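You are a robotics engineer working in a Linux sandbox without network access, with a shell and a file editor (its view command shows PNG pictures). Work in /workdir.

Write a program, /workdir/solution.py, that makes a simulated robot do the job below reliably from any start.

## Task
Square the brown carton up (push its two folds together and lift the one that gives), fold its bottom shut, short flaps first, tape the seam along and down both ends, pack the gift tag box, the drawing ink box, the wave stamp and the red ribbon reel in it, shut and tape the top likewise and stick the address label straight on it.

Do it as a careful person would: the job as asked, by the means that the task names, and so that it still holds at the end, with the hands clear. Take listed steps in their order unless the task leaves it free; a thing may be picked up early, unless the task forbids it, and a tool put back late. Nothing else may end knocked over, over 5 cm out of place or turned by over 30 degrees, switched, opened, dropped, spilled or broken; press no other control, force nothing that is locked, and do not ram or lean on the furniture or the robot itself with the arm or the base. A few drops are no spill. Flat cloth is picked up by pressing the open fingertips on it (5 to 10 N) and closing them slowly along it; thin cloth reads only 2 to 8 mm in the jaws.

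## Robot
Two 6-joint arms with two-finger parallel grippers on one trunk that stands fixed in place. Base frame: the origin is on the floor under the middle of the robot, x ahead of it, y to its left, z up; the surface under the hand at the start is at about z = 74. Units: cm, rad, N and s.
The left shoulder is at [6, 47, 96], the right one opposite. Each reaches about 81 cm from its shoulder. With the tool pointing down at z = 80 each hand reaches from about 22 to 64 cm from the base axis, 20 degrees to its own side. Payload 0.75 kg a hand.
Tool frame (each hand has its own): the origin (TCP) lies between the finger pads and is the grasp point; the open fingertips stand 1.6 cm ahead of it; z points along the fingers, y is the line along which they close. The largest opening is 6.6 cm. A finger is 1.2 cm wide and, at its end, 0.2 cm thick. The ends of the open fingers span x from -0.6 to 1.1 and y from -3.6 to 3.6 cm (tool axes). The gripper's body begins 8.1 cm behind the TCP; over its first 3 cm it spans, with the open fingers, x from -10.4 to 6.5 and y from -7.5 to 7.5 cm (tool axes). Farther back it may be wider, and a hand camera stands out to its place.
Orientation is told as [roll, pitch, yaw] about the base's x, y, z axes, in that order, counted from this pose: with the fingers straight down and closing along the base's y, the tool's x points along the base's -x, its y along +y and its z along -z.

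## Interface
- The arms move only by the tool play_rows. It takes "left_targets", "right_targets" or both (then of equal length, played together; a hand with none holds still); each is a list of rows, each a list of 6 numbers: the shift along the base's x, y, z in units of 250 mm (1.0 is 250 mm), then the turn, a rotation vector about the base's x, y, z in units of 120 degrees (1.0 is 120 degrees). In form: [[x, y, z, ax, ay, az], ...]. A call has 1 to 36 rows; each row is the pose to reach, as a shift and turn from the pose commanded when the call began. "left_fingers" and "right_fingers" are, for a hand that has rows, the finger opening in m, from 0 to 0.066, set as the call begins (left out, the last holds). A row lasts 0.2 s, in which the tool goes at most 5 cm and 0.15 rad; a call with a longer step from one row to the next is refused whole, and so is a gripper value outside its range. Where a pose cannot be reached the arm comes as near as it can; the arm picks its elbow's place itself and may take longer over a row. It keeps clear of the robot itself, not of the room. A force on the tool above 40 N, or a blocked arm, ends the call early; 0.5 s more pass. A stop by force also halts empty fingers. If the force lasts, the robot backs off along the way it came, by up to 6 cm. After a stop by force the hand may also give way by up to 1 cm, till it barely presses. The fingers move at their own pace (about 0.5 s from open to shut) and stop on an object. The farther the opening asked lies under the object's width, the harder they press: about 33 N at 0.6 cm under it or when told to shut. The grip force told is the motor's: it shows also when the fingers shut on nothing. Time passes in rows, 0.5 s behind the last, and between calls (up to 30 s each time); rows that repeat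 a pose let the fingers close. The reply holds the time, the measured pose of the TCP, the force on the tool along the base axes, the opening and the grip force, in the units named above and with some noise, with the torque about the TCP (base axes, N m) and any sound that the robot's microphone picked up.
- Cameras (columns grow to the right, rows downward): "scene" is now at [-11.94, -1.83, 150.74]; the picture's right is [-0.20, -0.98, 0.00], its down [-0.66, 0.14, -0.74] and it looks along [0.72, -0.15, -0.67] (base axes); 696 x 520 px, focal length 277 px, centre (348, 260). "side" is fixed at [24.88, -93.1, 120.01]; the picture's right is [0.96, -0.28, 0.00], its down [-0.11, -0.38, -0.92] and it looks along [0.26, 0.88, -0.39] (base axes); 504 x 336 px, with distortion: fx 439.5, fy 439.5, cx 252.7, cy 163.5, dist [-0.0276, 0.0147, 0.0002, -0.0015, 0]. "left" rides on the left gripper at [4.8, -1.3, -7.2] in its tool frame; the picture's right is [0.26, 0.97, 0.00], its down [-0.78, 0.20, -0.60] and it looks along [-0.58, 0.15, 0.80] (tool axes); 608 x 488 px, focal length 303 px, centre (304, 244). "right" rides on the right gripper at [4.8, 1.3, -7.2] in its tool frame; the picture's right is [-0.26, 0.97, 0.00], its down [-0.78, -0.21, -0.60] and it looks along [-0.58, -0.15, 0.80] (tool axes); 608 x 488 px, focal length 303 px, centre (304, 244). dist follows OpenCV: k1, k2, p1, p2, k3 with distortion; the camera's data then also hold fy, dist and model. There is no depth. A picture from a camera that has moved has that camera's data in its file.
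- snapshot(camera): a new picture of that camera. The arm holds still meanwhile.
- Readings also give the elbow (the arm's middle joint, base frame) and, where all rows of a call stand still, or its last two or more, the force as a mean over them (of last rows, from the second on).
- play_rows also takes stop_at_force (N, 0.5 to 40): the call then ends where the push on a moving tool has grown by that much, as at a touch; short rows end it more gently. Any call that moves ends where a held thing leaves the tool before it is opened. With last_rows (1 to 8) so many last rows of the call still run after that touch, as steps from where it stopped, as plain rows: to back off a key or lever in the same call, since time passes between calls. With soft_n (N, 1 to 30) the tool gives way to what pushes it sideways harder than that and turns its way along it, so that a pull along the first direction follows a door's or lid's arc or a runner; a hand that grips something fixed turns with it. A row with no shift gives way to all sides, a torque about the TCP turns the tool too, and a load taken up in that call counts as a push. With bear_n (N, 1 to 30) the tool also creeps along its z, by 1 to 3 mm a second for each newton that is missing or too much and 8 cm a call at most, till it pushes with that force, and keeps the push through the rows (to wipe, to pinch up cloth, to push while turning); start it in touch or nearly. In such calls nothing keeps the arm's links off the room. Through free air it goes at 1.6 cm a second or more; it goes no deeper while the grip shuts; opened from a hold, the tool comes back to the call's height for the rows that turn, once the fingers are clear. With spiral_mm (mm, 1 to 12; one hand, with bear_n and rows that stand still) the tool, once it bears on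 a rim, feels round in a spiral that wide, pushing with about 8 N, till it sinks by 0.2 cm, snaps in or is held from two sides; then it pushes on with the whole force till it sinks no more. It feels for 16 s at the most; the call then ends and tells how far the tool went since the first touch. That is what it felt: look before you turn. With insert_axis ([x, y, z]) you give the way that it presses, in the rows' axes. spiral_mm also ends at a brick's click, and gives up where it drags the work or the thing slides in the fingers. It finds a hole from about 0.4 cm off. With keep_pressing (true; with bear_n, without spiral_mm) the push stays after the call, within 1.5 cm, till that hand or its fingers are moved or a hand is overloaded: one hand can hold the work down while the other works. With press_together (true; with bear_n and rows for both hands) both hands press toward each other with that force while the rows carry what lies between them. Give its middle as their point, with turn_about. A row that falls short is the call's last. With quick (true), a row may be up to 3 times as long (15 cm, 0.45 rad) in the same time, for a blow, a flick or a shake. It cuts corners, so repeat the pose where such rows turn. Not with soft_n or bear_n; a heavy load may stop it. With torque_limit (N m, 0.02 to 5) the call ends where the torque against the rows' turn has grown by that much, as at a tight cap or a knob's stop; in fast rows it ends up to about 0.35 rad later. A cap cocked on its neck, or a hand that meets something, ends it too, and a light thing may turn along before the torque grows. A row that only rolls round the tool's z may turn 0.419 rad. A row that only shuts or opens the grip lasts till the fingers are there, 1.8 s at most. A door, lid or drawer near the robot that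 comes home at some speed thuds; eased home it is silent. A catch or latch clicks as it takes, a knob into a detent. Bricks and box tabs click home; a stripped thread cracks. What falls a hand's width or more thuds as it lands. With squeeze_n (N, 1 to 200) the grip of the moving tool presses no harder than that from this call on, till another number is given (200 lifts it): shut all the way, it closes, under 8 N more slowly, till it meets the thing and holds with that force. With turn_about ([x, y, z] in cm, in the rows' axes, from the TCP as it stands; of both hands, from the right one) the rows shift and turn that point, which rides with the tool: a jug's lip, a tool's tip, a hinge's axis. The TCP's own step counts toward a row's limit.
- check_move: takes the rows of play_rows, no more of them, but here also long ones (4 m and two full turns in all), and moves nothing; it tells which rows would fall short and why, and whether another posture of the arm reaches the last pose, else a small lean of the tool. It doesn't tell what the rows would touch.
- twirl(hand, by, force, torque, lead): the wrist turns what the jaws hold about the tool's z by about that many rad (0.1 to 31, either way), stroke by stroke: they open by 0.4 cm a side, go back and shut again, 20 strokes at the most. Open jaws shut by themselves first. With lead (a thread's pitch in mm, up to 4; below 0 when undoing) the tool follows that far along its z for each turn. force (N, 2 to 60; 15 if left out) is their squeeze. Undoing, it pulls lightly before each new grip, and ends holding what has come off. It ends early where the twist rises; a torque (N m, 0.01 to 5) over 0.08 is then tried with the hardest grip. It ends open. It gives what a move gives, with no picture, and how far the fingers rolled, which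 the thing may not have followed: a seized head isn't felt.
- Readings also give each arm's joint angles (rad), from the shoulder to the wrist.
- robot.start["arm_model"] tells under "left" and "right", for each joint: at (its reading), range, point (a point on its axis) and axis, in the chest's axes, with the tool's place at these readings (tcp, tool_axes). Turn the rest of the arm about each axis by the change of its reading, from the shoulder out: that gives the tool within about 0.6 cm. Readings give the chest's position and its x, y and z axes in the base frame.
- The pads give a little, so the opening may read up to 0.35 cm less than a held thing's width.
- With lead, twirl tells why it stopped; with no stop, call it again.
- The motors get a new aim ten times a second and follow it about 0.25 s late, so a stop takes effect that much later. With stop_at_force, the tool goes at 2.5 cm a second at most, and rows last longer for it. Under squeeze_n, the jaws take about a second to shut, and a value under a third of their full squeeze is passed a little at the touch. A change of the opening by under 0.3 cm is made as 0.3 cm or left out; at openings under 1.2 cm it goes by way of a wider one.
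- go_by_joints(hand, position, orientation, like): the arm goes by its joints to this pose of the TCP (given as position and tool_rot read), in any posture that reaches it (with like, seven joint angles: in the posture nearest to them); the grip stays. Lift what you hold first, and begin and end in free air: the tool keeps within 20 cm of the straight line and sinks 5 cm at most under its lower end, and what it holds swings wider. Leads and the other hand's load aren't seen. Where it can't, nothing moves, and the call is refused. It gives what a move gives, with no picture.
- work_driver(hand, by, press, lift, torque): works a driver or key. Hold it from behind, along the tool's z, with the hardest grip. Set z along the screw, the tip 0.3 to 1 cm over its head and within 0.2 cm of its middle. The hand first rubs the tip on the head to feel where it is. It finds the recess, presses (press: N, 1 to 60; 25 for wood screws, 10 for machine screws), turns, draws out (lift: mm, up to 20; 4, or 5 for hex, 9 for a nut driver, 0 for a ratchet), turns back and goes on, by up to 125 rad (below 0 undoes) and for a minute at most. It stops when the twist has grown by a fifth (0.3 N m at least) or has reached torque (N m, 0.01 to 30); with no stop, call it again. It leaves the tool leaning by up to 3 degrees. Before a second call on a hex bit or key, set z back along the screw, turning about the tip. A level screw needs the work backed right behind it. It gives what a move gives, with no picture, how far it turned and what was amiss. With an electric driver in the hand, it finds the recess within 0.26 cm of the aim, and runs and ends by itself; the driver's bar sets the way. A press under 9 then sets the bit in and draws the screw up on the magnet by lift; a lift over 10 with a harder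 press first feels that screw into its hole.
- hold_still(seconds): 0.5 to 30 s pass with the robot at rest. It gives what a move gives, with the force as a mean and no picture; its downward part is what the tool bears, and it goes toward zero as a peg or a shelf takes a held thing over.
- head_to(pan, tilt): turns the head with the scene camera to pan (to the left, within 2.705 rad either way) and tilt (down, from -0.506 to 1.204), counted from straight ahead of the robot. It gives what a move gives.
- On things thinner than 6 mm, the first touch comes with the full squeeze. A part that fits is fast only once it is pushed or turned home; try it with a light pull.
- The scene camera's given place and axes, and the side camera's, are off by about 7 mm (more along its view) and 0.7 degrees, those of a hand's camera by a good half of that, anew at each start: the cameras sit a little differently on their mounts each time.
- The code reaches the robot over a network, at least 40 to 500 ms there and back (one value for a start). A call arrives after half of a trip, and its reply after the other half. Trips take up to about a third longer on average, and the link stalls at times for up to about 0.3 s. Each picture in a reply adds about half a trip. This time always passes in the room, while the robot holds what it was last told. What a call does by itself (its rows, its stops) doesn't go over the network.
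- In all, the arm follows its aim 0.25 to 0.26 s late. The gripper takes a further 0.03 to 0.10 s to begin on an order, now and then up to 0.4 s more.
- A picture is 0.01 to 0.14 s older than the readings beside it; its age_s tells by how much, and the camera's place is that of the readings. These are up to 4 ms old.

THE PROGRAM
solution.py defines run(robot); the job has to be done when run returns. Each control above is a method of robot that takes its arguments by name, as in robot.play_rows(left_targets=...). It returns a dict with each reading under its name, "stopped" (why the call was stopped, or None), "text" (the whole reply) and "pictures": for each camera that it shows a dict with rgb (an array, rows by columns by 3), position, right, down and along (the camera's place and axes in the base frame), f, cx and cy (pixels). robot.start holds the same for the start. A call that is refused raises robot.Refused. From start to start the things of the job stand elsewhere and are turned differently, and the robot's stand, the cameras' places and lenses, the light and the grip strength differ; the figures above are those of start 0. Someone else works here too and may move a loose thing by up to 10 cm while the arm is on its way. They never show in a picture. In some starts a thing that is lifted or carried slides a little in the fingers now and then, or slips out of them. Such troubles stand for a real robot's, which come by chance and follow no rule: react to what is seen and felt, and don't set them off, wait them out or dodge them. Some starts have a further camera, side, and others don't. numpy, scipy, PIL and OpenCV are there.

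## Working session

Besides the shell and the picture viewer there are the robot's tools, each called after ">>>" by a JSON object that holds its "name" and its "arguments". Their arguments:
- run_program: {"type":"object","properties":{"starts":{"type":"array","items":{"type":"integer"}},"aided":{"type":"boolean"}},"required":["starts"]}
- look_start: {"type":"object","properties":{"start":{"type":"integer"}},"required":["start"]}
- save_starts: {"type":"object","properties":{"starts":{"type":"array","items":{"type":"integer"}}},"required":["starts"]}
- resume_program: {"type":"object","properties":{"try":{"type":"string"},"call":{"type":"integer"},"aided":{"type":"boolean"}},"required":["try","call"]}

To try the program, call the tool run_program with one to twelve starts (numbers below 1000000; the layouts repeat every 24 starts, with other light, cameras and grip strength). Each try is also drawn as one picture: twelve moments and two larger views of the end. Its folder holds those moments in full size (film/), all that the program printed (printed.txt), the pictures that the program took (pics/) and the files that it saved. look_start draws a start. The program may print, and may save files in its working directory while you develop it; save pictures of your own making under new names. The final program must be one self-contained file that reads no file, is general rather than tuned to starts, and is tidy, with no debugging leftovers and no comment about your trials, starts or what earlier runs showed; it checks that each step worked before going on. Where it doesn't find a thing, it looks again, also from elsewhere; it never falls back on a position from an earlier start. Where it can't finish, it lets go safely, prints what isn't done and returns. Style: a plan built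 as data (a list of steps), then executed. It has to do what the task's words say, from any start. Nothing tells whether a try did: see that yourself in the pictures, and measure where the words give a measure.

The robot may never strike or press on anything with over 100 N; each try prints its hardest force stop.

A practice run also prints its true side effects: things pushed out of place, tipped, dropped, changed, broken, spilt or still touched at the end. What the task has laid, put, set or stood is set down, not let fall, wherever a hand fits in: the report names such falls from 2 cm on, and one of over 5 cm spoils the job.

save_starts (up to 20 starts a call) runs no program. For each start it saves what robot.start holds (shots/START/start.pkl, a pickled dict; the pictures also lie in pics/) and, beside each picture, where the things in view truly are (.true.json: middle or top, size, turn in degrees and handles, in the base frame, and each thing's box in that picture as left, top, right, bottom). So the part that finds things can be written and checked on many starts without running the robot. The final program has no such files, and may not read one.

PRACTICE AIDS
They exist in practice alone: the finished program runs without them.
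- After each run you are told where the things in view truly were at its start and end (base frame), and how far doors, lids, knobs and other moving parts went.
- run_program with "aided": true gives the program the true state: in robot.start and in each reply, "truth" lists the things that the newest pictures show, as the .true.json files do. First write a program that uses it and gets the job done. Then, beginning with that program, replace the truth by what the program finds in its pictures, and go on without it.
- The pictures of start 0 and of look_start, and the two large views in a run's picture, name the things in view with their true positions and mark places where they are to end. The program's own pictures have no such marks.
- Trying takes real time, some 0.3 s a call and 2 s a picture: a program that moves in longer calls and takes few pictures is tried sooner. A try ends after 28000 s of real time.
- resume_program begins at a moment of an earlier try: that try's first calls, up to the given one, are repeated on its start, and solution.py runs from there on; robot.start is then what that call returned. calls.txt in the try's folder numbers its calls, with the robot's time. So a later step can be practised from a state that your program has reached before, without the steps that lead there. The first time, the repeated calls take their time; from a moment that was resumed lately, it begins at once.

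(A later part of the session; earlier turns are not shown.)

```bash
cd /workdir && cat src/e_job.py src/f_handling.py
```

```text
# ---------------------------------------------------------------- looking

HEAD = dict(pan=-0.3, tilt=0.9)
PARK = {'left': (vec(31, 27, 103), aim(-30, 15)), 'right': (vec(34, -52, 103), aim(0, 15))}
LOW_FLOOR = 83.0
SIGHTING_SPOT = vec(43, -15, 85)


class Job(Motion):
    """The robot with all that it has found out so far."""

    def __init__(self, robot):
        super().__init__(robot)
        self.table_colours = {}
        self.mounts = dict.fromkeys(HANDS, NONE)
        self.scene_turn, self.scene_shift = np.eye(3), NONE
        self.edge = None
        self.places = {}
        self.label = self.gun = self.gun_home = self.tube = self.box = None
        self.held = dict.fromkeys(HANDS)
        self.floor = LOW_FLOOR
        self.scene_eye = None

    def look(self, camera='scene'):
        reply = self.robot.snapshot(camera=camera)
        picture = Picture(reply['pictures'][camera], self.table_colours.get(camera))
        self.table_colours[camera] = picture.table
        if camera == 'scene':
            picture.axes, picture.eye = self.scene_turn @ picture.axes, picture.eye + self.scene_shift
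            self.scene_eye = picture.eye
        else:
            arm = self.arms[camera]
            picture.eye = picture.eye + arm.offset - arm.pose[1] @ self.mounts[camera]
            finger = np.vstack([cuboid((-0.7, 1.2), (-0.4, 0.6), (2.0,)), cuboid((-2.5, 2.6), (-1.2, 4.5), (-5,))]) + vec(0, arm.width / 2, 0)
            picture.hidden_only_by([arm.pose[0] + (finger * (1, side, 1)) @ arm.pose[1].T for side in (1, -1)])
        return picture

    def park(self, *hands):
        hands = [hand for hand in hands or HANDS if gap(self.arms[hand].goal, PARK[hand])[0] > 1.5]
        if hands:
            self.travel({hand: PARK[hand] for hand in hands}, self.floor)

    def fingers_in(self, picture, hand, reach=0.0, rise=0.0):
        """How far from their readings a picture shows the fingers; None if it does not show them well."""
        arm = self.arms[hand]
        shape, guess = finger_shape(arm.pose[1], arm.width), np.insert(arm.pose[0], 2, 0)
        if reach:
            fit = locate(picture, shape, guess, reach, [0], (1, 1, 0, 0))
        else:
            fit = refine(picture, shape, guess, (0.4, 0.4, 0, rise), slack=0.7)
        return (fit.values - guess)[[0, 1, 3]] if fit.edges > 0.55 and fit.fill > 0.6 else None


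def sight_cameras(job):
    """Match all cameras to the fingers that they see."""
    job.robot.head_to(**HEAD)
    for arm in job.arms.values():
        job.by_joints(arm, shifted(arm.pose, UP), arm.joints)
    for rise in (0, 7, 12):
        job.travel({'left': tip_at(SIGHTING_SPOT + vec(0, 9, rise), aim(-75, 50)), 'right': tip_at(SIGHTING_SPOT + vec(0, -9, rise), aim(75, 50))},
                   LOW_FLOOR, dict.fromkeys(HANDS, WIDEST))
        job.stay(HANDS, 2)
        picture = job.look()
        offsets = [job.fingers_in(picture, hand, reach=5) for hand in HANDS]
        if all(offset is not None for offset in offsets) and norm(offsets[0] - offsets[1]) < 2:
            break
    else:
        raise Trouble('the scene camera does not show the fingers')
    common, ray = np.mean(offsets, 0), (job.left.pose[0] + job.right.pose[0]) / 2 - picture.eye
    job.scene_turn = exp_rot(np.cross(unit(ray + common), unit(ray))) @ job.scene_turn
    for hand, offset in zip(HANDS, offsets):
        job.arms[hand].seen_off(offset - common)
    job.park()
    for hand in HANDS:
        offset = job.fingers_in(job.look(hand), hand, rise=0.4)
        if offset is not None:
            job.mounts[hand] = job.mounts[hand] + offset @ job.arms[hand].pose[1]
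    log('offsets', *offsets, 'mounts', *job.mounts.values())


def front_edge(picture):
    """The x at which the table top begins."""
    xs, ys = np.meshgrid(np.arange(20, 46, 0.25), np.arange(-60, 15, 1.0), indexing='ij')
    top = sample(picture.paint('table'), picture.project(np.dstack([xs, ys, np.full_like(xs, TABLE)]))) > 0.5
    begins = np.array([top[i:i + 8].all(0) & ~top[i - 1] for i in range(4, len(top) - 8)])
    votes = np.convolve(begins.sum(1), np.ones(5), 'same')
    if votes.max() < 8:
        raise Trouble("the table's edge is not to be seen")
    return float(xs[4 + votes.argmax(), 0])


def find_goods(picture, goods, guess, reach):
    fit = locate(picture, goods_shape(goods), guess, reach, range(0, goods.period, 15), (2, 2, 15 * (goods is not REEL), 0))
    if picture.eye[2] < 115:
        fit = refine(picture, goods_shape(goods), fit.values, (1, 1, 8 * (goods is not REEL), 0.4), slack=0.7)
    return fit.values if fit.good else None


def find_gun(picture, guess, reach):
    fit = locate(picture, gun_shape, np.append(guess, GUN_MIDDLE), reach, range(-45, 46, 5), (2, 2, 6, 0))
    if picture.eye[2] < 115:
        fit = refine(picture, gun_shape, fit.values, (1, 1, 4, 0.5), slack=0.8)
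    return fit.values[:3] if fit.good else None


def find_label(picture, guess, reach):
    fit = locate(picture, label_shape, guess, reach, range(-45, 46, 5), (2, 2, 8, 0), on_dark=True)
    return fit.values if fit.good and fit.edges > 0.7 else None


def find_flat_carton(picture):
    fit = locate(picture, tube_shape, vec(48, -14, 0, 2, TABLE), 18, range(-50, 51, 5), (2, 2, 6, 0, 0))
    return fit.values if fit.good else None


def gauge_distance(job):
    """Correct how far off the scene camera is by how large the flat carton looks."""
    picture = job.look()
    flat = find_flat_carton(picture)
    if flat is not None:
        fit = refine(picture, tube_shape, flat, (2, 2, 5, 0, 3))
        ray = picture.eye - SIGHTING_SPOT
        job.scene_shift = job.scene_shift + ray / ray[2] * np.clip(TABLE - fit.values[4], -3, 3) * fit.good
        log('distance', job.scene_shift, fit.edges)


def views(job):
    """Pictures of the table from one place after the other."""
    job.park()
    yield job.look()
    for hand, x, y in (('left', 42, 10), ('right', 44, -50), ('right', 52, -20), ('left', 50, 20), ('right', 42, -78)):
        heading = heading_of(vec(x, y, 0) - job.arms[hand].shoulder)
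        job.travel({hand: (vec(x, y, 102), aim(heading, 10))}, job.floor, {hand: WIDEST})
        yield job.look(hand)
        yield job.look()
        job.park()


def survey(job):
    gauge_distance(job)
    for picture in views(job):
        job.edge = job.edge or front_edge(picture)
        if job.tube is None:
            job.tube = find_flat_carton(picture)
        if job.gun is None:
            job.gun = find_gun(picture, vec(44, -52, 5), 16)
        if job.label is None:
            job.label = find_label(picture, vec(61, 9, 0, LABEL_HEIGHT), 12)
        for goods in GOODS:
            if job.places.get(goods) is None:
                job.places[goods] = find_goods(picture, goods, vec(48, 0, 0, TABLE), 28)
        if all(found is not None for found in (job.tube, job.gun, job.label, *job.places.values())):
            return
    raise Trouble('not all things are to be seen')


# ---------------------------------------------------------------- taking and setting down

GUN_GRIP = (vec(4.5, 0, -0.5), aim(0, 42, 180))
GUN_HULL = np.vstack([cuboid((-6.5, 24.7), (-4.4, 1), (-2.9, 2.9)), drum(12.6, 2.5, 5.3, (-2.9, 2.9), 8)])
GUN_WEIGHT = 4.4


def hand_points(width):
    fingers = [(x, side * y, TIP - d) for d in np.arange(0, 8.2, 1.35) for side in (1, -1)
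               for x in (-0.35 - 0.15 * d, 0.85 + 0.25 * d) for y in (width / 2, width / 2 + 0.2 + 0.4 * d)]
    return np.vstack([fingers, cuboid((-2.2, 2.2), np.linspace(-8, 8, 7), (-7,)), cuboid((4, 6.5), (-3, 0, 3), (-7, -9))])


def obstacles(job, but=None):
    """Upright blocks around what stands on the table: (x, y, yaw), half length, half width, top."""
    blocks = [(place[:3], *(vec(*goods.size[:2]) / 2 * (0.9 if goods is REEL else 1)), place[3] + goods.size[2])
              for goods, place in job.places.items() if goods is not but and place is not None]
    blocks.append((job.label[:3] + level(job.label[2]) * 2.2, 7.5, 6.2, LABEL_HEIGHT + 0.5))
    if job.gun is not None:
        blocks.append((job.gun + level(job.gun[2]) * 9 + level(job.gun[2] + 90) * 1.7, 15.7, 6.2, TABLE + 5.8))
    if job.tube is not None:
        blocks.append((job.tube[:3] + level(job.tube[2] - 90) * 7, 12.3, 17.2, TABLE + 1))
    return blocks


def clearance(points, blocks):
    least = 9.0
    for (x, y, yaw), half_length, half_width, top in blocks:
        local = (points - vec(x, y, top)) @ yawed(yaw)
        beyond = np.column_stack([abs(local[:, :2]) - (half_length, half_width), local[:, 2]])
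        least = min(least, (np.linalg.norm(beyond.clip(0), axis=1) + beyond.max(1).clip(None, 0)).min())
    return least


def grasp_pose(goods, place, heading, tilt, beyond=0.0):
    """beyond: how far beyond the thing's middle the fingertips take it."""
    ahead = beyond + goods.depth / 2 * math.tan(math.radians(tilt))
    return tip_at(at_height(place, place[3] + goods.size[2] - goods.depth) + level(heading) * ahead, aim(heading, tilt))


def opening_for(goods):
    return min(WIDEST, goods.size[1] + 1.9)


def merit(job, hand, goods, place, heading, tilt):
    """How well a hand can come down around a thing; below 0 if it cannot."""
    pose = grasp_pose(goods, place, heading, tilt)
    room, joints = job.arms[hand].posture_for([shifted(pose, UP * 7), pose])
    if room < 0.04:
        return -9.0
    clear = clearance(pose[0] + hand_points(opening_for(goods)) @ pose[1].T, obstacles(job, goods))
    return min(clear - 0.2, 1.0) + min(room, 0.3) * (clear > 0.2) * (joints[4] > 0) - abs(tilt - 20) * 0.004


def best_grasp(job, hand, goods, place, tilts=(20, 8, 30, 42)):
    """(merit, heading, tilt) of the best way to take a thing."""
    outward = heading_of(place[:3] - job.arms[hand].shoulder)
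    headings = [wrap(place[2] + turn) for turn in range(0, 360, goods.period) if abs(wrap(place[2] + turn - outward)) < 125]
    return max((merit(job, hand, goods, place, heading, tilt) - abs(wrap(heading - outward)) * 0.001, heading, tilt)
               for heading in headings for tilt in tilts)


def search_goods(job, goods):
    """Look for a thing that is not where it was."""
    job.places[goods] = None
    for picture in views(job):
        for y in (0, -40, -80):
            job.places[goods] = find_goods(picture, goods, vec(48, y, 0, TABLE), 24)
            if job.places[goods] is not None:
                return
    raise Trouble(f'the {goods.name} is not to be seen')


def close_in(job, hand, goods, heading, tilt, beyond):
    """Bring the open fingers around a thing by the hand's camera; returns the heading, or None if the thing is elsewhere."""
    planned = job.places[goods]
    for reach in (13, 3):
        place = find_goods(job.look(hand), goods, job.places[goods], reach)
        if place is None: log('lost', goods.name, reach)
        if place is None and reach > 3:
            search_goods(job, goods)
            return None
        if place is None:
            break
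        job.places[goods] = np.append(place[:3], TABLE)
        turn = 0 if goods is REEL else wrap(place[2] - heading, goods.period)
        log(goods.name, hand, round(heading), tilt, 'moved', place[:2] - planned[:2], round(turn), 'z', place[3] - 74)
        if norm(place[:2] - planned[:2]) > 4 or abs(turn) > 20:
            return None
        heading, place[3] = heading + turn, TABLE + np.clip(place[3] - TABLE, -0.4, 0.6)
        pose = grasp_pose(goods, place, heading, tilt, beyond)
        job.move({hand: shifted(pose, UP * (goods.depth + 1.3))}, speed=8)
        job.settle(hand, within=0.15)
    return heading if job.descend(hand, pose) else None


def pick(job, hand, goods, tilts=(20, 8, 30, 42), beyond=0.0):
    """Take a thing from the table; False if this hand cannot get at it."""
    arm = job.arms[hand]
    if job.places[goods] is None:
        search_goods(job, goods)
    for _ in range(5):
        worth, heading, tilt = best_grasp(job, hand, goods, job.places[goods], tilts)
        if worth < -1:
            return False
        pose = grasp_pose(goods, job.places[goods], heading, tilt, beyond)
        job.travel({hand: [shifted(pose, UP * 9 - level(heading) * (6 - tilt / 10)), pose]}, job.floor, {hand: opening_for(goods)})
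        heading = close_in(job, hand, goods, heading, tilt, beyond)
        if heading is None:
            continue
        job.grip(hand, 0, 6, squeeze_n=16)
        log('   width', arm.width)
        if abs(arm.width - goods.size[1] + 0.15) > 0.5:
            raise Trouble(f'the {goods.name} is not rightly in the fingers ({arm.width} cm)')
        corners = goods_shape(goods)(vec(*job.places[goods][:2], heading, TABLE))[0][1]
        arm.load = (corners - arm.pose[0]) @ arm.pose[1]
        job.held[hand], job.places[goods] = (goods, tilt, beyond), None
        job.shift(hand, UP * 2.5, speed=6)
        return True
    raise Trouble(f'the {goods.name} does not stay where it is seen')


def check_hold(job, hand):
    if job.arms[hand].width < job.held[hand][0].size[1] - 1:
        raise Slipped(f'the {job.held[hand][0].name} has slipped')


def put(job, hand, place):
    """Set what a hand holds down on the table."""
    goods, tilt, beyond = job.held[hand]
    pose = grasp_pose(goods, place, place[2], tilt, beyond)
    job.travel({hand: [shifted(pose, UP * 2), pose]}, job.floor - 2)
    check_hold(job, hand)
    job.settle(hand, within=0.4)
    job.move({hand: shifted(pose, -UP * 0.15)}, speed=4, hold=1)
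    job.arms[hand].load, job.held[hand], job.places[goods] = None, None, place
    job.grip(hand, opening_for(goods), 3)
    job.shift(hand, UP * (goods.depth + 2), speed=8)


def room_for(job, goods, place):
    body = placed(cuboid(*(np.linspace(-size / 2, size / 2, 4) for size in goods.size[:2]), (-2,)), place, TABLE)
    return min(clearance(body, obstacles(job, goods)), body[:, 0].min() - job.edge)


def slide(job, ways, force):
    """Press with shut fingertips at the first pose of each way and drag what is under them along it."""
    job.travel({hand: [shifted(way[0], UP * 2)] + way for hand, way in ways.items()}, job.floor, dict.fromkeys(ways, 0))
    job.press({hand: way[0] for hand, way in ways.items()}, force)
    job.move({hand: way[1:] for hand, way in ways.items()}, speed=6, hold=2)
    job.move({hand: shifted(way[-1], UP * 2.5) for hand, way in ways.items()}, speed=8, push=dict.fromkeys(ways, NONE))


def rake(job, goods):
    """Slide a thing that no hand can take to where one can."""
    place, options = job.places[goods], []
    top = at_height(place, place[3] + goods.size[2] + 0.5)
    for by in (level(heading) * distance for distance in (6, 10, 15) for heading in range(90, 271, 30)):
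        target = place + np.append(by, 0)
        on_table = target[1] <= max(place[1], job.label[1] + 2)
        if not on_table or room_for(job, goods, target) < 0.5 or room_for(job, goods, (place + target) / 2) < -0.5:
            continue
        worth = max(best_grasp(job, hand, goods, target)[0] for hand in HANDS)
        for hand, tilt, turn in itertools.product(HANDS, (28, 38, 48), (0, -25, 25)):
            axes = aim(heading_of(top - job.arms[hand].shoulder) + turn, tilt)
            way = [tip_at(top + by * share, axes) for share in (0, 0.5, 1)]
            clear = min(clearance(tcp + hand_points(0) @ axes.T, obstacles(job, goods)) for tcp, _ in way)
            if clear > 0.3 and job.arms[hand].posture_for([shifted(way[0], UP * 6)] + way)[0] > 0.04:
                options.append((worth + min(clear, 1.5) * 0.3 - norm(by) * 0.01 - tilt * 0.003, hand, way, target))
    if not options:
        raise Trouble(f'no hand can get at the {goods.name}')
    _, hand, way, target = max(options, key=lambda option: option[0])
    log('rake', goods.name, hand, place, target)
    job.park(OTHER[hand])
    slide(job, {hand: way}, 6)
    job.places[goods] = target


def free_place(job, hand, spots):
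    """Of these spots, the first one with room for what a hand holds and where the right hand can take it again."""
    goods, tilt, _ = job.held[hand]
    options = []
    for rank, (x, y) in enumerate(spots):
        outward = heading_of(vec(x, y, 0) - job.arms[hand].shoulder)
        for turn in (0, -35, 35):
            place = vec(x, y, outward + turn, TABLE)
            worth = min(room_for(job, goods, place) - 0.5, merit(job, hand, goods, place, place[2], tilt))
            if worth > 0 and hand == 'left':
                worth = min(worth, best_grasp(job, 'right', goods, place, (20, 30))[0])
            if worth > 0.9:
                return place
            options.append((worth, -rank, turn, place))
    worth, _, _, place = max(options, key=lambda option: option[:3])
    if worth < -0.5:
        raise Trouble(f'there is no room for the {goods.name}')
    return place


def is_aside(job, goods):
    return job.places[goods] is not None and job.places[goods][1] < -66


def shelf_spots(job):
    return [(job.edge + x, y) for x, y in ((7, -90), (19, -89), (7, -78), (19, -77), (8, -100), (28, -78))]


def move_aside(job, hands):
    """Carry the goods out of the carton's way to the right; what only the left hand reaches it brings to the middle."""
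    for _ in range(16):
        for goods in GOODS:
            if job.places[goods] is None:
                search_goods(job, goods)
        waiting = [goods for goods in GOODS if not is_aside(job, goods)]
        if not waiting:
            return
        options = [(best_grasp(job, hand, goods, job.places[goods])[0], hand, goods) for hand in hands for goods in waiting]
        worth, hand, goods = max(options, key=lambda o: o[0] + 2 * (o[1] == 'right' and o[0] > 0.3))
        if worth < 0.3:
            if 'left' not in hands:
                return
            rake(job, goods)
            continue
        job.park(OTHER[hand])
        if pick(job, hand, goods):
            middle = [(job.edge + x, y) for y in (1, 4, -2) for x in (8, 12, 5, 16, 20)]
            put(job, hand, free_place(job, hand, middle if hand == 'left' else shelf_spots(job)))
    raise Trouble('the goods are still in the way')


def gun_grip(place):
    return at_height(place, GUN_MIDDLE) + yawed(place[2]) @ GUN_GRIP[0], yawed(place[2]) @ GUN_GRIP[1]


def take_gun(job):
    arm = job.right
    for _ in range(4):
        planned = job.gun
        pose = gun_grip(planned)
        job.travel({'right': [shifted(pose, UP * 8), pose]}, job.floor, {'right': 5.5})
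        job.gun = find_gun(job.look('right'), planned, 12)
        t = SPY.fresh.get('blue tape gun')
        log('gun', planned, job.gun, t and (t['handles'], t['yaw']))
        if job.gun is None:
            job.gun = next((found for picture in views(job) if (found := find_gun(picture, planned, 16)) is not None), planned)
        elif norm(job.gun[:2] - planned[:2]) < 3.5:
            break
    else:
        raise Trouble('the tape gun is not to be found')
    pose = gun_grip(job.gun)
    job.move({'right': shifted(pose, UP * 3.5)}, speed=10)
    job.settle('right')
    job.move({'right': pose}, speed=6, hold=1)
    job.grip('right', 0, 5, squeeze_n=200)
    if not 1.6 < arm.width < 3.0:
        raise Trouble(f'the tape gun is not rightly in the fingers ({arm.width} cm)')
    if job.gun_home is None:
        job.gun_home = job.gun
    arm.load, job.gun = (GUN_HULL - GUN_GRIP[0]) @ GUN_GRIP[1], None
    job.shift('right', UP * 4, speed=6, push={'right': UP * GUN_WEIGHT})


def lay_gun(job, place):
    pose = gun_grip(place)
    job.travel({'right': [shifted(pose, UP * 5), pose]}, job.floor - 2, push={'right': UP * GUN_WEIGHT})
    job.move({'right': shifted(pose, UP * 0.6)}, speed=4, push={'right': NONE}, hold=1)
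    job.right.load, job.gun = None, place
    job.grip('right', 5.5)
    job.shift('right', UP * 6 - level(place[2]) * 2, speed=8)


def park_gun(job):
    take_gun(job)
    lay_gun(job, vec(job.edge + 12, -63, 0))
```

```bash
cd /workdir && cat src/g_carton.py src/z_plan.py
```

```text
# ---------------------------------------------------------------- squaring the carton

FLAT_HEADING = 18.0
ASTRIDE = 3.0


def on_flat(tube, along, across, z=TABLE + 1.6):
    return placed(vec(along, across, 0), tube, z)


def lay_out_carton(job):
    """Slide the flat carton to where both hands reach its folds, pressing on it with the fingertips."""
    wanted = vec(max(42.5, job.edge + 8.5), -16.5, FLAT_HEADING)
    for _ in range(7):
        job.park()
        tube = find_flat_carton(job.look())
        if tube is None:
            raise Trouble('the flat carton is not to be seen')
        job.tube = tube
        distance, turn = norm(tube[:2] - wanted[:2]), wanted[2] - tube[2]
        log('flat', tube); tc()
        if distance < 1.8 and abs(turn) < 6:
            return
        stages = [tube[:3] + (wanted - tube[:3]) * share for share in np.linspace(0, 1, 5)]
        spots = {'left': (-3, 6, -62, 42), 'right': (-3, -16, 45, 25)}
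        ways = {hand: [tip_at(on_flat(stage, along, across), aim(heading, tilt)) for stage in stages]
                for hand, (along, across, heading, tilt) in spots.items()}
        if job.left.posture_for(ways['left'])[0] < 0.05 or distance > 5:
            ways = {'right': [tip_at(on_flat(vec(*stage[:2], tube[2]), 0, -7), aim(45, 25)) for stage in stages]}
        slide(job, ways, 7)
    raise Trouble('the flat carton does not slide into place')


def touch_table(job, poses):
    """Stand each hand on the table at its pose, and correct its height by that."""
    for hand, height in job.feel(poses).items():
        ray = job.arms[hand].pose[0] - job.scene_eye
        job.arms[hand].seen_off(ray / ray[2] * (-height - 0.1))
    job.move(poses, speed=3, push=dict.fromkeys(poses, -UP * 2))


def fold_point(tube, angle):
    """The outside of the upper right fold when the side walls stand at this angle."""
    across = -LENGTH / 2 - WIDTH * cosd(angle) - np.interp(angle, (0, 90, 150), (0.3, 0.2, 0))
    return on_flat(tube, 0, across, TABLE + BOARD + WIDTH * sind(angle) + np.interp(angle, (2, 40, 90), (-0.1, 0.2, 0.35)))


def right_hand_at(tube, point, tilt, width):
    """The right hand leaning to the left, with its front fingertip at a point and the other one behind and below it."""
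    front = level(tube[2] + 90) * cosd(tilt) + UP * sind(tilt)
    return tip_at(point - front * (width / 2 + 0.1), aim(tube[2] + 90, tilt, -90))


def astride(tube, angle, back=0.0, above=0.0):
    """The right hand with one fingertip on the top wall and the other finger against the fold."""
    tilt = np.interp(angle, (90, 150), (42, 22))
    overlap = ASTRIDE * (cosd(tilt) + sind(tilt) / math.tan(math.radians(max(angle, 90 - tilt))))
    point = at_height(fold_point(tube, angle), TABLE + 2 * BOARD + WIDTH * sind(angle) + above)
    return right_hand_at(tube, point + level(tube[2] + 90) * (overlap - back), tilt, ASTRIDE)


def left_stop(tube, tilt, back=0.0):
    """The left fingertips on the table at the lower left fold."""
    return tip_at(on_flat(tube, 0, LENGTH / 2 + 0.4 + back, TABLE + 0.1), aim(tube[2] - 90, tilt, -90))


def find_tube(job):
    job.park()
    picture = job.look()
    fits = [locate(picture, tube_shape, vec(*job.tube[:3], angle, TABLE), 11, range(-24, 25, 8), (2, 2, 5, 12, 0)) for angle in (2, 25, 55, 85)]
    fit = max(fits, key=lambda fit: fit.edges * fit.fill)
    log('tube', fit.values, fit.edges, fit.fill, fit.shown); tc()
    if not fit.good:
        raise Trouble('the carton is not to be seen')
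    job.tube = fit.values
    job.floor = max(LOW_FLOOR, TABLE + WIDTH * sind(min(job.tube[3], 90)) + 4)
    return job.tube[3]


def lift_fold(job):
    """Push the two folds of the flat carton together and lift the right one, till it stays somewhat open."""
    tube = job.tube
    leftward, stop = level(tube[2] + 90), left_stop(tube, 31)
    first = right_hand_at(tube, fold_point(tube, 2), 32, 1.3)
    first = shifted(first, UP * (TABLE + TIP * cosd(32) + 0.85 * sind(32) - first[0][2]))
    outside = {'left': left_stop(tube, 31, 1.7), 'right': shifted(first, -leftward * 1.7)}
    job.travel({'left': [shifted(outside['left'], UP * 2), stop, left_stop(tube, 43)],
                'right': [shifted(outside['right'], UP * 2)] + [astride(tube, angle) for angle in (10, 60, 110, 150)]},
               LOW_FLOOR, {'left': 0, 'right': 1.3})
    job.settle(*HANDS, within=0.4)
    touch_table(job, outside)
    job.move({'left': stop, 'right': first}, speed=2, hold=1, push={'left': -leftward * 3 - UP * 2, 'right': leftward * 3 - UP})
    job.stay(HANDS, 6, push={'left': -leftward * 17 - UP * 2, 'right': leftward * 17})
    job.floor = TABLE + WIDTH + 4
    for angle, force, speed in ((7, 17, 2), (14, 13, 2.5), (25, 11, 3), (40, 9, 4), (55, 7, 4), (68, 6, 4), (45, 2, 6)):
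        push = unit(stop[0] - fold_point(tube, angle)) * force
        job.move({'left': stop, 'right': right_hand_at(tube, fold_point(tube, angle), 32, 1.3)}, speed=speed, hold=1,
                 push={'left': -at_height(push, 0) - UP * 2, 'right': push})
    job.move({'right': right_hand_at(tube, fold_point(tube, 20) - leftward * 2, 32, 1.3)}, speed=6, push={'right': NONE})
    job.move({'right': astride(tube, 20, 6.5, 5)}, fingers={'right': ASTRIDE})
    fit = refine(job.look(), tube_shape, vec(*tube[:3], 20, TABLE), (0.7, 0.7, 3, 12, 0), slack=2.5)
    log('lifted', fit.values, fit.edges); tc()
    if not fit.good or fit.values[3] < 10:
        raise Trouble('the fold has not lifted')
    job.tube = fit.values


def push_open(job):
    """With the left hand as a stop and the right one astride the fold, push the side walls upright."""
    tube = job.tube
    leftward, stop, first = level(tube[2] + 90), left_stop(tube, 43), max(tube[3] - 5, 12)
    if job.left.goal[0][2] > TABLE + 4:
        job.travel({'left': [shifted(left_stop(tube, 43, 1.7), UP * 2), stop],
                    'right': [astride(tube, first, 2, 4)] + [astride(tube, angle) for angle in (first, 60, 110, 150)]},
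                   job.floor, {'left': 0, 'right': ASTRIDE})
        touch_table(job, {'left': left_stop(tube, 43, 1.7)})
    job.move({'left': stop, 'right': astride(tube, first, 2, 4)}, speed=6, push={'left': -UP * 2})
    job.move({'right': astride(tube, first, 2)}, speed=5)
    job.floor = TABLE + WIDTH + 4
    for angle in np.linspace(first, 86, math.ceil((86 - first) / 15) + 1):
        force = np.interp(angle, (20, 60), (7, 4))
        job.move({'left': stop, 'right': astride(tube, angle)}, speed=4,
                 push={'left': -leftward * force - UP * 2, 'right': leftward * force - UP * np.interp(angle, (30, 86), (1, 8))})
        arms(f'{angle:.0f}')
    tc(snap=True)
    job.right.trim = job.right.trim + UP * np.clip(job.right.pose[0][2] - job.right.goal[0][2], -0.6, 0.6)
    job.stay(HANDS, 2, push={'left': NONE, 'right': leftward * 3 - UP * 10})
    job.move({'left': [shifted(stop, leftward + UP * 0.7), shifted(stop, leftward * 14 + UP * 12)]}, speed=12)
    arms('left off'); tc(snap=True)


def bend(job, angle, farthest):
    """With the right hand on its top, bend the carton past square and let it spring back."""
    tube = job.tube
    for stage in np.linspace(angle, farthest, 6)[1:]:
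        push = level(tube[2] + 90) * np.interp(stage, (80, 90, 115), (0, 2.5, 0)) - UP * np.interp(abs(stage - 90), (10, 45), (9, 2))
        job.move({'right': astride(tube, stage)}, speed=5, push={'right': push})
    job.stay(['right'], 4)
    arms('over', ['right']); tc(snap=True)
    job.move({'right': [astride(tube, farthest + (85 - farthest) * share, 1.5 * share, 3 * share) for share in np.linspace(0.2, 1, 5)]},
             speed=7, push={'right': NONE})


def square_carton(job):
    spring = 52.0
    angle = find_tube(job)
    for _ in range(7):
        if 87.5 < angle < 95:
            return
        if angle < 10:
            lift_fold(job)
        farthest = 91 + spring if angle < 91 else 91 - spring
        if angle < 70:
            push_open(job)
        else:
            way = [astride(job.tube, angle, 0.8, above) for above in (3, 0)] + [astride(job.tube, farthest)]
            job.travel({'right': way}, job.floor, {'right': ASTRIDE})
            job.settle('right')
            job.press({'right': way[1]}, 9)
        bend(job, max(angle, 86), farthest)
        angle = find_tube(job)
        if 70 < angle and farthest > 91:
            spring = min(72, spring + (91 - angle) / 0.8)
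    raise Trouble('the carton does not stay square')


# ---------------------------------------------------------------- turning the carton

ON_FLAPS, ON_BOTTOM, HALF_HEIGHT = TABLE + 12.1, TABLE + 5.25, 5.25


@dataclass
class Box:
    """The standing carton; folds as in box_shape."""
    middle: np.ndarray
    heading: float
    skew: float = 0.0
    folds: np.ndarray = field(default_factory=lambda: np.zeros(4))

    @property
    def along(self):
        return level(self.heading)

    @property
    def across(self):
        return level(self.heading + 90)

    @property
    def top(self):
        return self.middle + UP * HALF_HEIGHT


def find_box(job, park=HANDS):
    box = job.box
    if park:
        job.park(*park)
    guess = vec(*box.middle[:2], box.heading, box.skew, *box.folds)
    fit = locate(job.look(), box_shape(box.middle[2]), guess, 12, range(-30, 31, 6), (2, 2, 6, 2, 6, 6, 6, 6))
    log('box', fit.values, fit.edges, fit.fill, fit.shown); tc()
    if not fit.good:
        raise Trouble('the carton is not to be seen')
    job.box = Box(at_height(fit.values, box.middle[2]), fit.values[2], fit.values[3], fit.values[4:])
    job.floor = box.middle[2] + LONG_HINGE + FLAP * max(map(cosd, job.box.folds)) + 2.5
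    return job.box


def work_spot(job, y):
    return vec(np.clip(job.edge + 9.5, 43.5, 44.5), y, 0)


def stand_up(job):
    """Take the carton by its end walls and turn it a quarter, so that its bottom flaps point up."""
    tube = job.tube
    heading = tube[2] + 90
    leftward = level(heading)
    middle = on_flat(tube, 0, -WIDTH / 2 * cosd(tube[3]), TABLE + BOARD + WIDTH / 2)

    def hands(at, turn, clear=0.0):
        touch = at + about(leftward, turn) @ UP * 1.8
        return {'right': tip_at(touch - leftward * (10.6 + clear), aim(heading, 90, 90 + turn)),
                'left': tip_at(touch + leftward * (10.6 + clear), aim(heading + 180, 78))}

    high, end = at_height(middle, ON_FLAPS + 4.4), at_height(work_spot(job, -13), ON_FLAPS - 0.2)
    carry = [hands(high, turn) for turn in range(0, 91, 15)] + [hands(end + UP * 2.7, 90)]
    job.travel(each_hand([hands(middle + UP * 4, 0, 5), hands(middle, 0)] + carry), job.floor, {'left': 0, 'right': WIDEST})
    job.move(hands(middle, 0, 3), speed=8)
    job.settle(*HANDS)
    job.move(hands(middle, 0, 0.3), speed=4)
    job.move(hands(middle, 0), hold=4, push={'right': leftward * 4.5, 'left': -leftward * 4.5})
    arms('squeezed'); tc(snap=True)
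    job.move(each_hand(carry), speed=7)
    job.move(hands(end, 90), speed=4, hold=1)
    job.move(hands(end, 90, 1), hold=2, push=dict.fromkeys(HANDS, NONE))
    job.move(hands(end, 90, 5), speed=7)
    job.box, job.tube, job.floor = Box(at_height(end, ON_FLAPS), heading - 180), None, ON_FLAPS + 15
    find_box(job)


def each_hand(pairs):
    return {hand: [pair[hand] for pair in pairs] for hand in pairs[0]}


def swing(job, spot, heading, flap):
    """Pinch a standing flap and slide the carton to a spot and a heading."""
    box = job.box
    outward = (box.across, -box.across, box.along, -box.along)[flap]
    hinge = outward * (WIDTH / 2 + BOARD / 2 if flap < 2 else LENGTH / 2 + BOARD / 2) + UP * (LONG_HINGE if flap < 2 else SHORT_HINGE)
    fold = box.folds[flap]
    rise = UP * cosd(fold) - outward * sind(fold)
    shift, turn = at_height(spot - box.middle, 0), heading - box.heading
    ways = [[(box.middle + shift * share + yawed(turn * share) @ (hinge + rise * (FLAP - 1.5)),
              yawed(turn * share) @ aim(heading_of(outward), fold, roll)) for share in np.linspace(0, 1, 7)] for roll in (90, -90)]
    way = max(ways, key=lambda way: job.right.posture_for(way)[0])
    job.travel({'right': [shifted(way[0], rise * 4.5)] + way}, job.floor, {'right': 4.5})
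    job.settle('right')
    job.move({'right': way[0]}, speed=8)
    job.grip('right', 0, 4, squeeze_n=200)
    log('pinch', job.right.width)
    if not 0.05 < job.right.width < 0.8:
        raise Trouble('the flap is not in the fingers')
    job.move({'right': way[1:]}, speed=8, spin=0.5, hold=1)
    job.settle('right', within=0.5)
    job.grip('right', 3, 2)
    job.shift('right', yawed(turn) @ rise * 5)
    job.box = Box(box.middle + shift, heading, box.skew, box.folds)


def bring_box(job, y, heading, flap):
    for _ in range(4):
        box = find_box(job)
        if norm((box.middle - work_spot(job, y))[:2]) < 1.8 and abs(box.heading - heading) < 5:
            return
        swing(job, work_spot(job, y), heading, flap)
    raise Trouble('the carton does not come into place')


# ---------------------------------------------------------------- folding

def fold_pair(job, leftward, half, hinge, first, force, left_turn):
    """Fold two opposite flaps in at once, so that the carton stays where it is."""
    inward = {'right': leftward, 'left': -leftward}
    axes = {'right': aim(heading_of(leftward), 52), 'left': aim(heading_of(-leftward) + left_turn, 52)}

    def hands(angle, clear=0.4):
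        return {hand: tip_at(job.box.middle + UP * (hinge + 5.3 * cosd(angle) + clear * sind(angle))
                             + inward[hand] * (5.3 * sind(angle) - clear * cosd(angle) - half), axes[hand]) for hand in HANDS}

    job.travel(each_hand([hands(first, 3), hands(45), hands(92)]), job.floor, {'right': WIDEST, 'left': 0 if left_turn else WIDEST})
    job.settle(*HANDS)
    job.move(hands(first), speed=6)
    for angle in [*np.arange(75, first, -15)[::-1], 92]:
        job.move(hands(angle), speed=4, hold=1, push={hand: (inward[hand] * cosd(angle) - UP * sind(angle)) * force for hand in HANDS})
        for _ in range(3 * (angle < 90)):
            if max((arm.goal[0] - arm.pose[0]) @ inward[hand] for hand, arm in job.arms.items()) < 0.5:
                break
            for arm in job.arms.values():
                arm.trim = arm.trim + 0.9 * np.clip(arm.goal[0] - arm.pose[0], -1.5, 1.5)
            job.stay(HANDS, 2)
        for arm in job.arms.values():
            arm.trim = arm.trim * np.interp(angle, (30, 45, 60, 75), (1, 0.75, 0.5, 0))
    job.stay(HANDS, 12)
    arms('folded'); tc(snap=True)
    job.move(each_hand([hands(70, 1.5), hands(45, 2)]), speed=8, push=dict.fromkeys(HANDS, NONE))


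def crease(job, end):
    """Straddle an end wall and pinch its half-folded flap far down, so that it springs back to level."""
    box = job.box
    inward = -box.along * end
    hinge = box.middle - inward * (LENGTH + BOARD) / 2 + UP * SHORT_HINGE + box.across * 1.2

    def pose(width, height):
        return tip_at(hinge + inward * (width / 2 - 0.2 - max(0, width - 4.5)) + UP * height, aim(box.heading + 90, 8))

    job.travel({'right': [pose(5.5, 5), pose(5.5, -3.5)]}, job.floor, {'right': 5.5})
    job.settle('right')
    job.move({'right': pose(5.5, -3.5)}, speed=6)
    for width, rows in ((3.8, 2), (2.3, 10), (5.5, 1)):
        job.move({'right': pose(width, -3.5)}, fingers={'right': width}, hold=rows, squeeze_n=14)
        if width < 3: arms('crease', ['right']); tc(snap=True)
    job.move({'right': pose(5.5, 5)}, speed=10)


def fold_short_flaps(job):
    box = job.box
    fold_pair(job, -box.along, (LENGTH + BOARD) / 2, SHORT_HINGE, min(0, *box.folds[2:]), 2, 0)
    box.folds[2:] = 52
    find_box(job)
    for end in (1, -1):
        crease(job, end)
    job.box.folds[2:] = 90
    find_box(job)


def fold_long_flaps(job):
    box = job.box
    fold_pair(job, box.across, (WIDTH + BOARD) / 2, LONG_HINGE, min(0, *box.folds[:2]), 5, 25)
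    box.folds[:2] = 50
    find_box(job)


# ---------------------------------------------------------------- the plan

PLAN = [
    ('sight the cameras', sight_cameras),
    ('find the things', survey),
    ('move the tape gun aside', park_gun),
    ('move the near goods aside', move_aside, ('right',)),
    ('lay the flat carton out', lay_out_carton),
    ('move the other goods aside', move_aside, HANDS),
    ('square the carton up', square_carton),
    ('stand it on its top flaps', stand_up),
    ('turn its ends to the hands', bring_box, -14.5, -70, 1),
    ('fold the short bottom flaps', fold_short_flaps),
    ('turn its sides to the hands', bring_box, -9, -29, 1),
    ('fold the long bottom flaps', fold_long_flaps),
]


def recover(job):
    for arm in job.arms.values():
        if arm.load is None:
            job.grip(arm.name, min(WIDEST, arm.width + 1.5))
    job.lift(HANDS, job.floor)


def execute(job, plan):
    for number, (what, act, *arguments) in enumerate(plan):
        for _ in range(2):
            try:
                act(job, *arguments)
                break
            except (Trouble, job.robot.Refused):
                recover(job)
        else:
            print('Not done:', what)
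            return


def run(robot):
    execute(Job(robot), PLAN)
```

```bash
cd /workdir && cat dev/harness.py tmp/lib.py tmp/mock.py tmp/t.py tmp/sub.py tmp/v.py
```

```text
# ================= DEV HARNESS =================
import glob, pickle, os, traceback
np.set_printoptions(precision=1, suppress=True, linewidth=170)
STOP = None; FROM = None; EXTRA = None; QUIET = True
def freeze(o):
    if isinstance(o, Goods): return ('#goods', o.name)
    if isinstance(o, dict): return ('#dict', [(freeze(k), freeze(v)) for k, v in o.items()])
    if isinstance(o, (list, tuple, set)): return ('#' + type(o).__name__, [freeze(v) for v in o])
    if type(o).__name__ in globals() and hasattr(o, '__dict__'): return ('#obj', type(o).__name__, freeze(o.__dict__))
    return o
def thaw(o):
    if not isinstance(o, tuple): return o
    if o[0] == '#goods': return next(g for g in globals().values() if isinstance(g, Goods) and g.name == o[1])
    if o[0] == '#dict': return {thaw(k): thaw(v) for k, v in o[1]}
    if o[0] == '#obj':
        x = object.__new__(globals()[o[1]]); x.__dict__.update(thaw(o[2])); return x
    return {'#list': list, '#tuple': tuple, '#set': set}[o[0]](thaw(v) for v in o[1])
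class Spy:
    def __init__(s, robot):
        s.r = robot; s.start = robot.start; s.Refused = robot.Refused; s.n = 0; s.t = robot.start['t']; s.pics = 0
        s.truth = {t['name']: t for t in robot.start.get('truth', [])}; s.fresh = {}; s.shots = []; s.job = None; s.step = ''
    def __getattr__(s, name):
        def call(**k):
            r = getattr(s.r, name)(**k); s.n += 1; s.t = r.get('t', s.t)
            if r.get('stopped'): log('STOP', r['stopped'][:80])
            if r.get('heard') and 'rip' not in r['heard'] or 'snap' in str(r.get('heard')): log('heard', r['heard'])
            if name == 'snapshot':
                s.pics += 1; s.fresh = {t['name']: t for t in r.get('truth', [])}; s.truth.update(s.fresh)
                raw = {a: b for a, b in r['pictures'][k['camera']].items() if a != 'rgb'}
                s.shots.append(dict(n=s.n, t=s.t, step=s.step, camera=k['camera'], raw=raw, truth=s.fresh, job=state(s.job)))
                pickle.dump(s.shots, open('shots.pkl', 'wb'))
            return r
        return call
def state(job): return freeze({k: v for k, v in job.__dict__.items() if k != 'robot'})
def log(*a):
    t = ' '.join([f'{SPY.t:.0f}'] + [str(np.round(x, 1) if isinstance(x, (float, np.ndarray)) else x) for x in a])
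    t = re.sub(r' +', ' ', t).replace('[ ', '[').replace(' ]', ']')
    open('log.txt', 'a').write(t + '\n')
    if not QUIET or 'TROUBLE' in t: print(t)
def true_carton(T=None):
    T = {k[13:]: v for k, v in (SPY.fresh if T is None else T).items() if k.startswith('brown carton')}
    a = [T[k]['now'] for k in ('left wall', 'right wall') if k in T] + [180 - T[k]['now'] for k in ('back wall',) if k in T]
    th = math.radians(a[0]) if a else math.pi / 2
    e = vec(math.cos(th), -math.sin(th), 0); n = vec(math.sin(th), math.cos(th), 0)
    mid = {'front': -7 * e + vec(0, .175, 0), 'back': 7 * e - vec(0, .175, 0), 'left': vec(-10, 0, 0) - .175 * n, 'right': vec(10, 0, 0) + .175 * n}
    P = []
    for k, t in T.items():
        w = k.split()
        if k == '': P.append((mid['front'], t['centre']))
        elif k.endswith('wall'): P.append((mid[w[0]], t['centre']))
        elif k.endswith('flap'): P.append((mid[w[0]] + UP * (5.07 if w[0] in ('front', 'back') else 4.68) * (1 if w[1] == 'top' else -1), t['pivot']))
    if len(P) < 3: return None
    A = np.array([p[0] for p in P]); B = np.array([p[1] for p in P], float)
    K = Rotation.align_vectors(B - B.mean(0), A - A.mean(0))[0].as_matrix(); c = B.mean(0) - K @ A.mean(0)
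    return c, K, math.degrees(th), {''.join(x[0] for x in k.split()[:2]): round(t['now']) for k, t in sorted(T.items()) if k.endswith('flap')}
def tc(tag='', snap=False):
    if snap: SPY.snapshot(camera='scene')
    r = true_carton()
    if r: log(tag, 'TRUE c', r[0], 'ex', round(heading_of(r[1][:, 0]), 1), 'ez', str(np.round(r[1][:, 2], 2).tolist()), 'th', round(r[2]), ' '.join(f'{k}{v}' for k, v in r[3].items() if abs(v) > 4))
def ti(name):
    t = SPY.fresh.get(name)
    return (vec(*t['centre']), t['yaw'], t.get('tilt')) if t else None
def arms(tag='', hands=HANDS):
    log(tag, *[x for h in hands for a in [SPY.job.arms[h]] for x in (h[0].upper(), a.pose[0], 'd', a.pose[0] - a.goal[0], 'F', np.round(a.force), 'w', a.width)])
def run(robot):
    global SPY
    SPY = Spy(robot); job = SPY.job = Job(SPY); first = 0; saved = []
    if robot.start['t'] > 0:
        for f in sorted(glob.glob('/workdir/runs/*/steps.pkl'), reverse=True):
            hit = [e for e in pickle.load(open(f, 'rb')) if -6 < e['t'] - SPY.t < 0.06 and all(norm(e['p'][h] - job.arms[h].pose[0]) < 0.15 for h in HANDS)]
            if hit:
                e = hit[-1]
                if FROM: e = ([x for x in hit if x['next'] == FROM] or hit)[0]
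                job.__dict__.update(thaw(e['job'])); job.left, job.right = job.arms['left'], job.arms['right']; SPY.n = e['n']
                name = FROM or e['next']; first = [p[0] for p in PLAN].index(name) if name else len(PLAN); print('resumed', f[14:17], name); break
        else: print('NO STATE'); return
    def wrapped(i, what, act):
        def go(job, *a):
            SPY.step = what
            try: act(job, *a)
            except (Trouble, robot.Refused) as e:
                log('TROUBLE in', what, ':', str(e)[:150], [f.name + ':' + str(f.lineno) for f in traceback.extract_tb(e.__traceback__)[1:4]]); raise
            saved.append(dict(t=SPY.t, n=SPY.n, p={h: job.arms[h].pose[0] for h in HANDS}, job=state(job), next=PLAN[i + 1][0] if i + 1 < len(PLAN) else None))
            pickle.dump(saved, open('steps.pkl', 'wb')); log(f'#{SPY.n} {what}')
        return go
    last = [p[0] for p in PLAN].index(STOP) + 1 if STOP else len(PLAN)
    execute(job, [(p[0], wrapped(i, p[0], p[1]), *p[2:]) for i, p in enumerate(PLAN)][first:last])
    if EXTRA: EXTRA(job)
    print('pictures', SPY.pics, 'last step:', SPY.step, SPY.n)
import glob,json,pickle,time,sys
for f in sorted(glob.glob('/workdir/src/*.py')): exec(compile(open(f).read(),f,'exec'))
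np.set_printoptions(precision=2,suppress=True,linewidth=170)
def load(png):
    j=json.load(open(png[:-4]+'.json')); j['rgb']=cv2.imread(png)[...,::-1]; return j
def truth(s):
    T={}
    for f in glob.glob(f'/workdir/shots/{s}/pics/*.true.json'):
        t=json.load(open(f))
        for e in (t if isinstance(t,list) else t.get('things',t)): T[e['name']]=e
    return T
def draw(pic,parts,sc=3,pad=12,size=None,im=None,text=''):
    px=np.vstack([pic.project(p) for _,p in parts]); lo=np.floor(px.min(0)-pad).astype(int); hi=np.ceil(px.max(0)+pad).astype(int)
    if size:
        m=(lo+hi)//2; r=int((hi-lo).max()/2); lo=m-r; hi=m+r; sc=size/(2*r)
    src=(pic.rgb if im is None else np.dstack([im*255]*3))[...,::-1]
    M=np.float32([[sc,0,(-lo[0])*sc],[0,sc,(-lo[1])*sc]]); o=cv2.warpAffine(np.ascontiguousarray(src),M,(size,size) if size else tuple(((hi-lo)*sc).astype(int)),flags=cv2.INTER_CUBIC)
    o=(255*(o.clip(0,255)/255)**.75).astype(np.uint8)
    for n,rows in outline_samples(pic,parts).items():
        P=px[rows[:,0].astype(int)]*(1-rows[:,2:3])+px[rows[:,1].astype(int)]*rows[:,2:3]
        for p in P: cv2.circle(o,tuple(((p-lo)*sc).round().astype(int).tolist()),0 if size and size<200 else 1,(255,0,255),-1)
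    cv2.putText(o,text,(2,11),0,.38,(0,255,255),1)
    return o
def grid(ims,n,f='/workdir/tmp/m.png'):
    h=max(i.shape[0] for i in ims); w=max(i.shape[1] for i in ims)
    ims=[np.pad(i,((0,h-i.shape[0]),(0,w-i.shape[1]),(0,0))) for i in ims]; ims+=[ims[0]*0]*(-len(ims)%n)
    cv2.imwrite(f,np.vstack([np.hstack(ims[i:i+n]) for i in range(0,len(ims),n)]))
exec(open('/workdir/dev/harness.py').read())
def rundir(r,s=None):
    L=sorted(glob.glob('/workdir/runs/%s_start%s'%('*' if r=='l' else '%03d'%int(r),'*' if s is None else s)))
    return L[-1]
def shots(r,s=None,cam=None,step=None):
    d=rundir(r,s); S=pickle.load(open(d+'/shots.pkl','rb')); fs=sorted(f for f in glob.glob(d+'/pics/*.png') if not f.split('/')[-1].startswith('000'))
    for e,f in zip(S,fs[-len(S):] if len(fs)>len(S) else fs): e['file']=f
    return [e for e in S if (cam is None or e['camera']==cam) and (step is None or step in e['step'])]
def replay(e):
    class Rb:
        def snapshot(s,camera):
            return dict(pictures={camera:dict(e['raw'],rgb=cv2.imread(e['file'])[...,::-1])})
    job=object.__new__(Job); job.__dict__.update(thaw(e['job'])); job.left,job.right=job.arms['left'],job.arms['right']; job.robot=Rb()
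    return job,job.look(e['camera'])
def log(*a): print(*[np.round(x,1) if isinstance(x,(float,np.ndarray)) else x for x in a])
np.set_printoptions(precision=2)
exec(open('/workdir/tmp/lib.py').read())
class Refused(Exception): pass
class Mock:
    """kinematics only"""
    Refused=Refused
    def __init__(m,s):
        m.start=pickle.load(open(f'/workdir/shots/{s}/start.pkl','rb')); m.r=dict(m.start); m.A={h:Arm(h) for h in HANDS}; m.t=0; m.calls=0; m.gbj=0; m.cmd={}
        for h,a in m.A.items(): a.read(m.start); m.cmd[h]=a.pose
        m.width=lambda h,w: w; m.least=9
    def reply(m):
        m.calls+=1
        for h,a in m.A.items():
            m.r[h+'_position']=a.pose[0]; m.r[h+'_tool_rot']=Rotation.from_matrix(a.pose[1]@TOOL_DOWN).as_euler('xyz'); m.r[h+'_joint angles']=np.insert(a.joints,2,0)
        m.r['t']=m.t; return dict(m.r)
    def play_rows(m,**k):
        for h,a in m.A.items():
            if h+'_targets' in k:
                p,R=m.cmd[h]; last=(p,R)
                for row in k[h+'_targets']:
                    pose=(p+vec(*row[:3])*25,exp_rot(vec(*row[3:])*math.pi/1.5)@R); g=gap(last,pose); assert g[0]<=5 and g[1]<=.15,g; last=pose
                    q=a.nearest(pose,a.joints)
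                    if q is None or min((q-LOW_STOPS+vec(0,0,.15,0,0,0)).min(),(HIGH_STOPS-q).min())<0: raise Trouble(f'MOCK limit {h} {pose[0]} {q}')
                    a.joints=q
                a.pose=m.cmd[h]=pose; n=len(k[h+'_targets'])
                if h+'_fingers' in k: m.r[h+'_gripper_width']=m.width(h,k[h+'_fingers']*100)
        m.t+=n*.2+.7; return m.reply()
    def go_by_joints(m,hand,position,orientation,like):
        a=m.A[hand]; a.pose=m.cmd[hand]=(vec(*position),Rotation.from_euler('xyz',orientation).as_matrix()@TOOL_DOWN); a.joints=a.nearest(a.pose,np.delete(like,2)); m.gbj+=1; m.t+=3; return m.reply()
    def head_to(m,**k): return m.reply()
    def hold_still(m,seconds): m.t+=seconds; return m.reply()
Job.look=lambda job,camera='scene': None
Job.settle=lambda *a,**k: None
def mockjob(s):
    global SPY
    m=Mock(s); job=Job(m); T=truth(s); SPY=m; m.fresh={}; m.job=job
    job.edge=front_edge(Picture(m.start['pictures']['scene'])); job.edge=min(job.edge,35)
    job.places={g:vec(*T[g.name]['centre'][:2],T[g.name]['yaw'],TABLE) for g in GOODS}
    t=T.get('address label',dict(centre=[62,9],yaw=-90)); job.label=vec(*t['centre'][:2],t['yaw']+90,LABEL_HEIGHT)
    c,K,_,_=true_carton(T); job.tube=vec(*(c+K[:,0]*-7)[:2],heading_of(K[:,0])+90,2)
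    t=T.get('blue tape gun'); job.gun=vec(*t['handles'][0][:2],t['yaw']) if t else vec(46,-54,10)
    return job,m
exec(open('/workdir/tmp/mock.py').read())
log=tc=arms=lambda *a,**k: None
def touch_table(job,p): job.move(p)
def find_tube(job,a): job.tube[3]=next(A)
def find_box(job,park=HANDS): job.park(); return job.box
for edge,hd in ((28,18),(35,18),(36.7,12),(28,24)):
    job,m=mockjob(0); job.edge=edge; job.tube=vec(max(42.5,edge+8.5)+1,-17.5,hd,2); A=iter((2,80,90)); m.width=lambda h,w:max(w,.3)
    try:
        for p in PLAN[6:]: p[1](job,*p[2:]); O=p[0]
        print('ok',m.t,m.gbj)
    except Trouble as e: print(edge,hd,p[0],e)
def sub(p,*pairs):
    p='/workdir/'+p; s=open(p).read()
    for a,b in zip(pairs[::2],pairs[1::2]):
        assert a in s,(p,a)
        s=s.replace(a,b)
    open(p,'w').write(s)
def cut(p,a,b,new):
    p='/workdir/'+p; s=open(p).read(); i=s.index(a); j=s.index(b,i+1) if b else len(s)
    open(p,'w').write(s[:i]+new+s[j:])
import sys,glob
exec(open('/workdir/tmp/up.py').read())
# usage: v.py run cam cols scale [crop x0,y0,x1,y1|-] [first] [last] [step]
run=sorted(glob.glob('/workdir/runs/*'))[-1] if sys.argv[1]=='l' else glob.glob('/workdir/runs/%03d_*'%int(sys.argv[1]))[0]
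fs=sorted(f for c in sys.argv[2].split(',') for f in glob.glob(f'{run}/pics/*_{c}.png'))
fs=[f for f in fs if not f.split('/')[-1].startswith('000')]
if len(sys.argv)>6: fs=eval('fs['+sys.argv[6]+']') if ':' in sys.argv[6] else [fs[int(i)] for i in sys.argv[6].split(',')]
sc=float(sys.argv[4]); ims=[]
for f in fs:
    im=cv2.imread(f)
    if 'left' in f.split('/')[-1] or 'right' in f.split('/')[-1]: im=cv2.rotate(im,cv2.ROTATE_180)
    if len(sys.argv)>5 and sys.argv[5]!='-':
        c=list(map(int,sys.argv[5].split(','))); im=im[c[1]:c[3],c[0]:c[2]]
    im=cv2.resize(im,None,fx=sc,fy=sc,interpolation=cv2.INTER_CUBIC if sc>1 else cv2.INTER_AREA)
    im=(255*(im/255.)**0.75).astype(np.uint8)
    cv2.putText(im,f.split('/')[-1][:-4],(3,12),0,0.4,(0,255,255),1); ims.append(im)
M=grid(ims,int(sys.argv[3])); cv2.imwrite('/workdir/tmp/m.png',M); print(run,len(ims),M.shape)
```

```bash
cd /workdir && ls dev dev/old runs | head -120 && wc -l dev/old/* && ls tmp | tr '\n' ' '
```

```text
dev:
harness.py
old

dev/old:
base0.py
e1.py
rig0.py

runs:
003_start9
004_start9
005_start9
006_start9
007_start16
008_start3
009_start11
009_start9
010_start3
011_start3
012_start3
013_start3
014_start3
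015_start3
016_start3
017_start3
018_start3
019_start3
020_start3
021_start3
022_start3
023_start3
024_start3
025_start3
026_start3
027_start3
028_start3
029_start3
030_start3
031_start3
032_start3
033_start3
034_start3
035_start3
036_start3
037_start3
038_start3
039_start3
040_start3
041_start3
042_start3
043_start3
044_start3
045_start3
046_start3
047_start3
048_start3
049_start3
050_start3
051_start3
052_start3
053_start3
054_start3
055_start3
056_start3
057_start3
058_start3
059_start3
060_start3
061_start3
062_start3
063_start3
064_start0
064_start6
065_start1
065_start10
065_start16
066_start1
066_start10
066_start16
   77 dev/old/base0.py
   30 dev/old/e1.py
  391 dev/old/rig0.py
  498 total
camfit.py lay.py lib.py m.png m2.png mock.py mont.py ortho.py sub.py summ.py t.py t1.py t2.py t3.py t4.py t5.py t6.py t7.py t8.py up.py v.py x.py 
```

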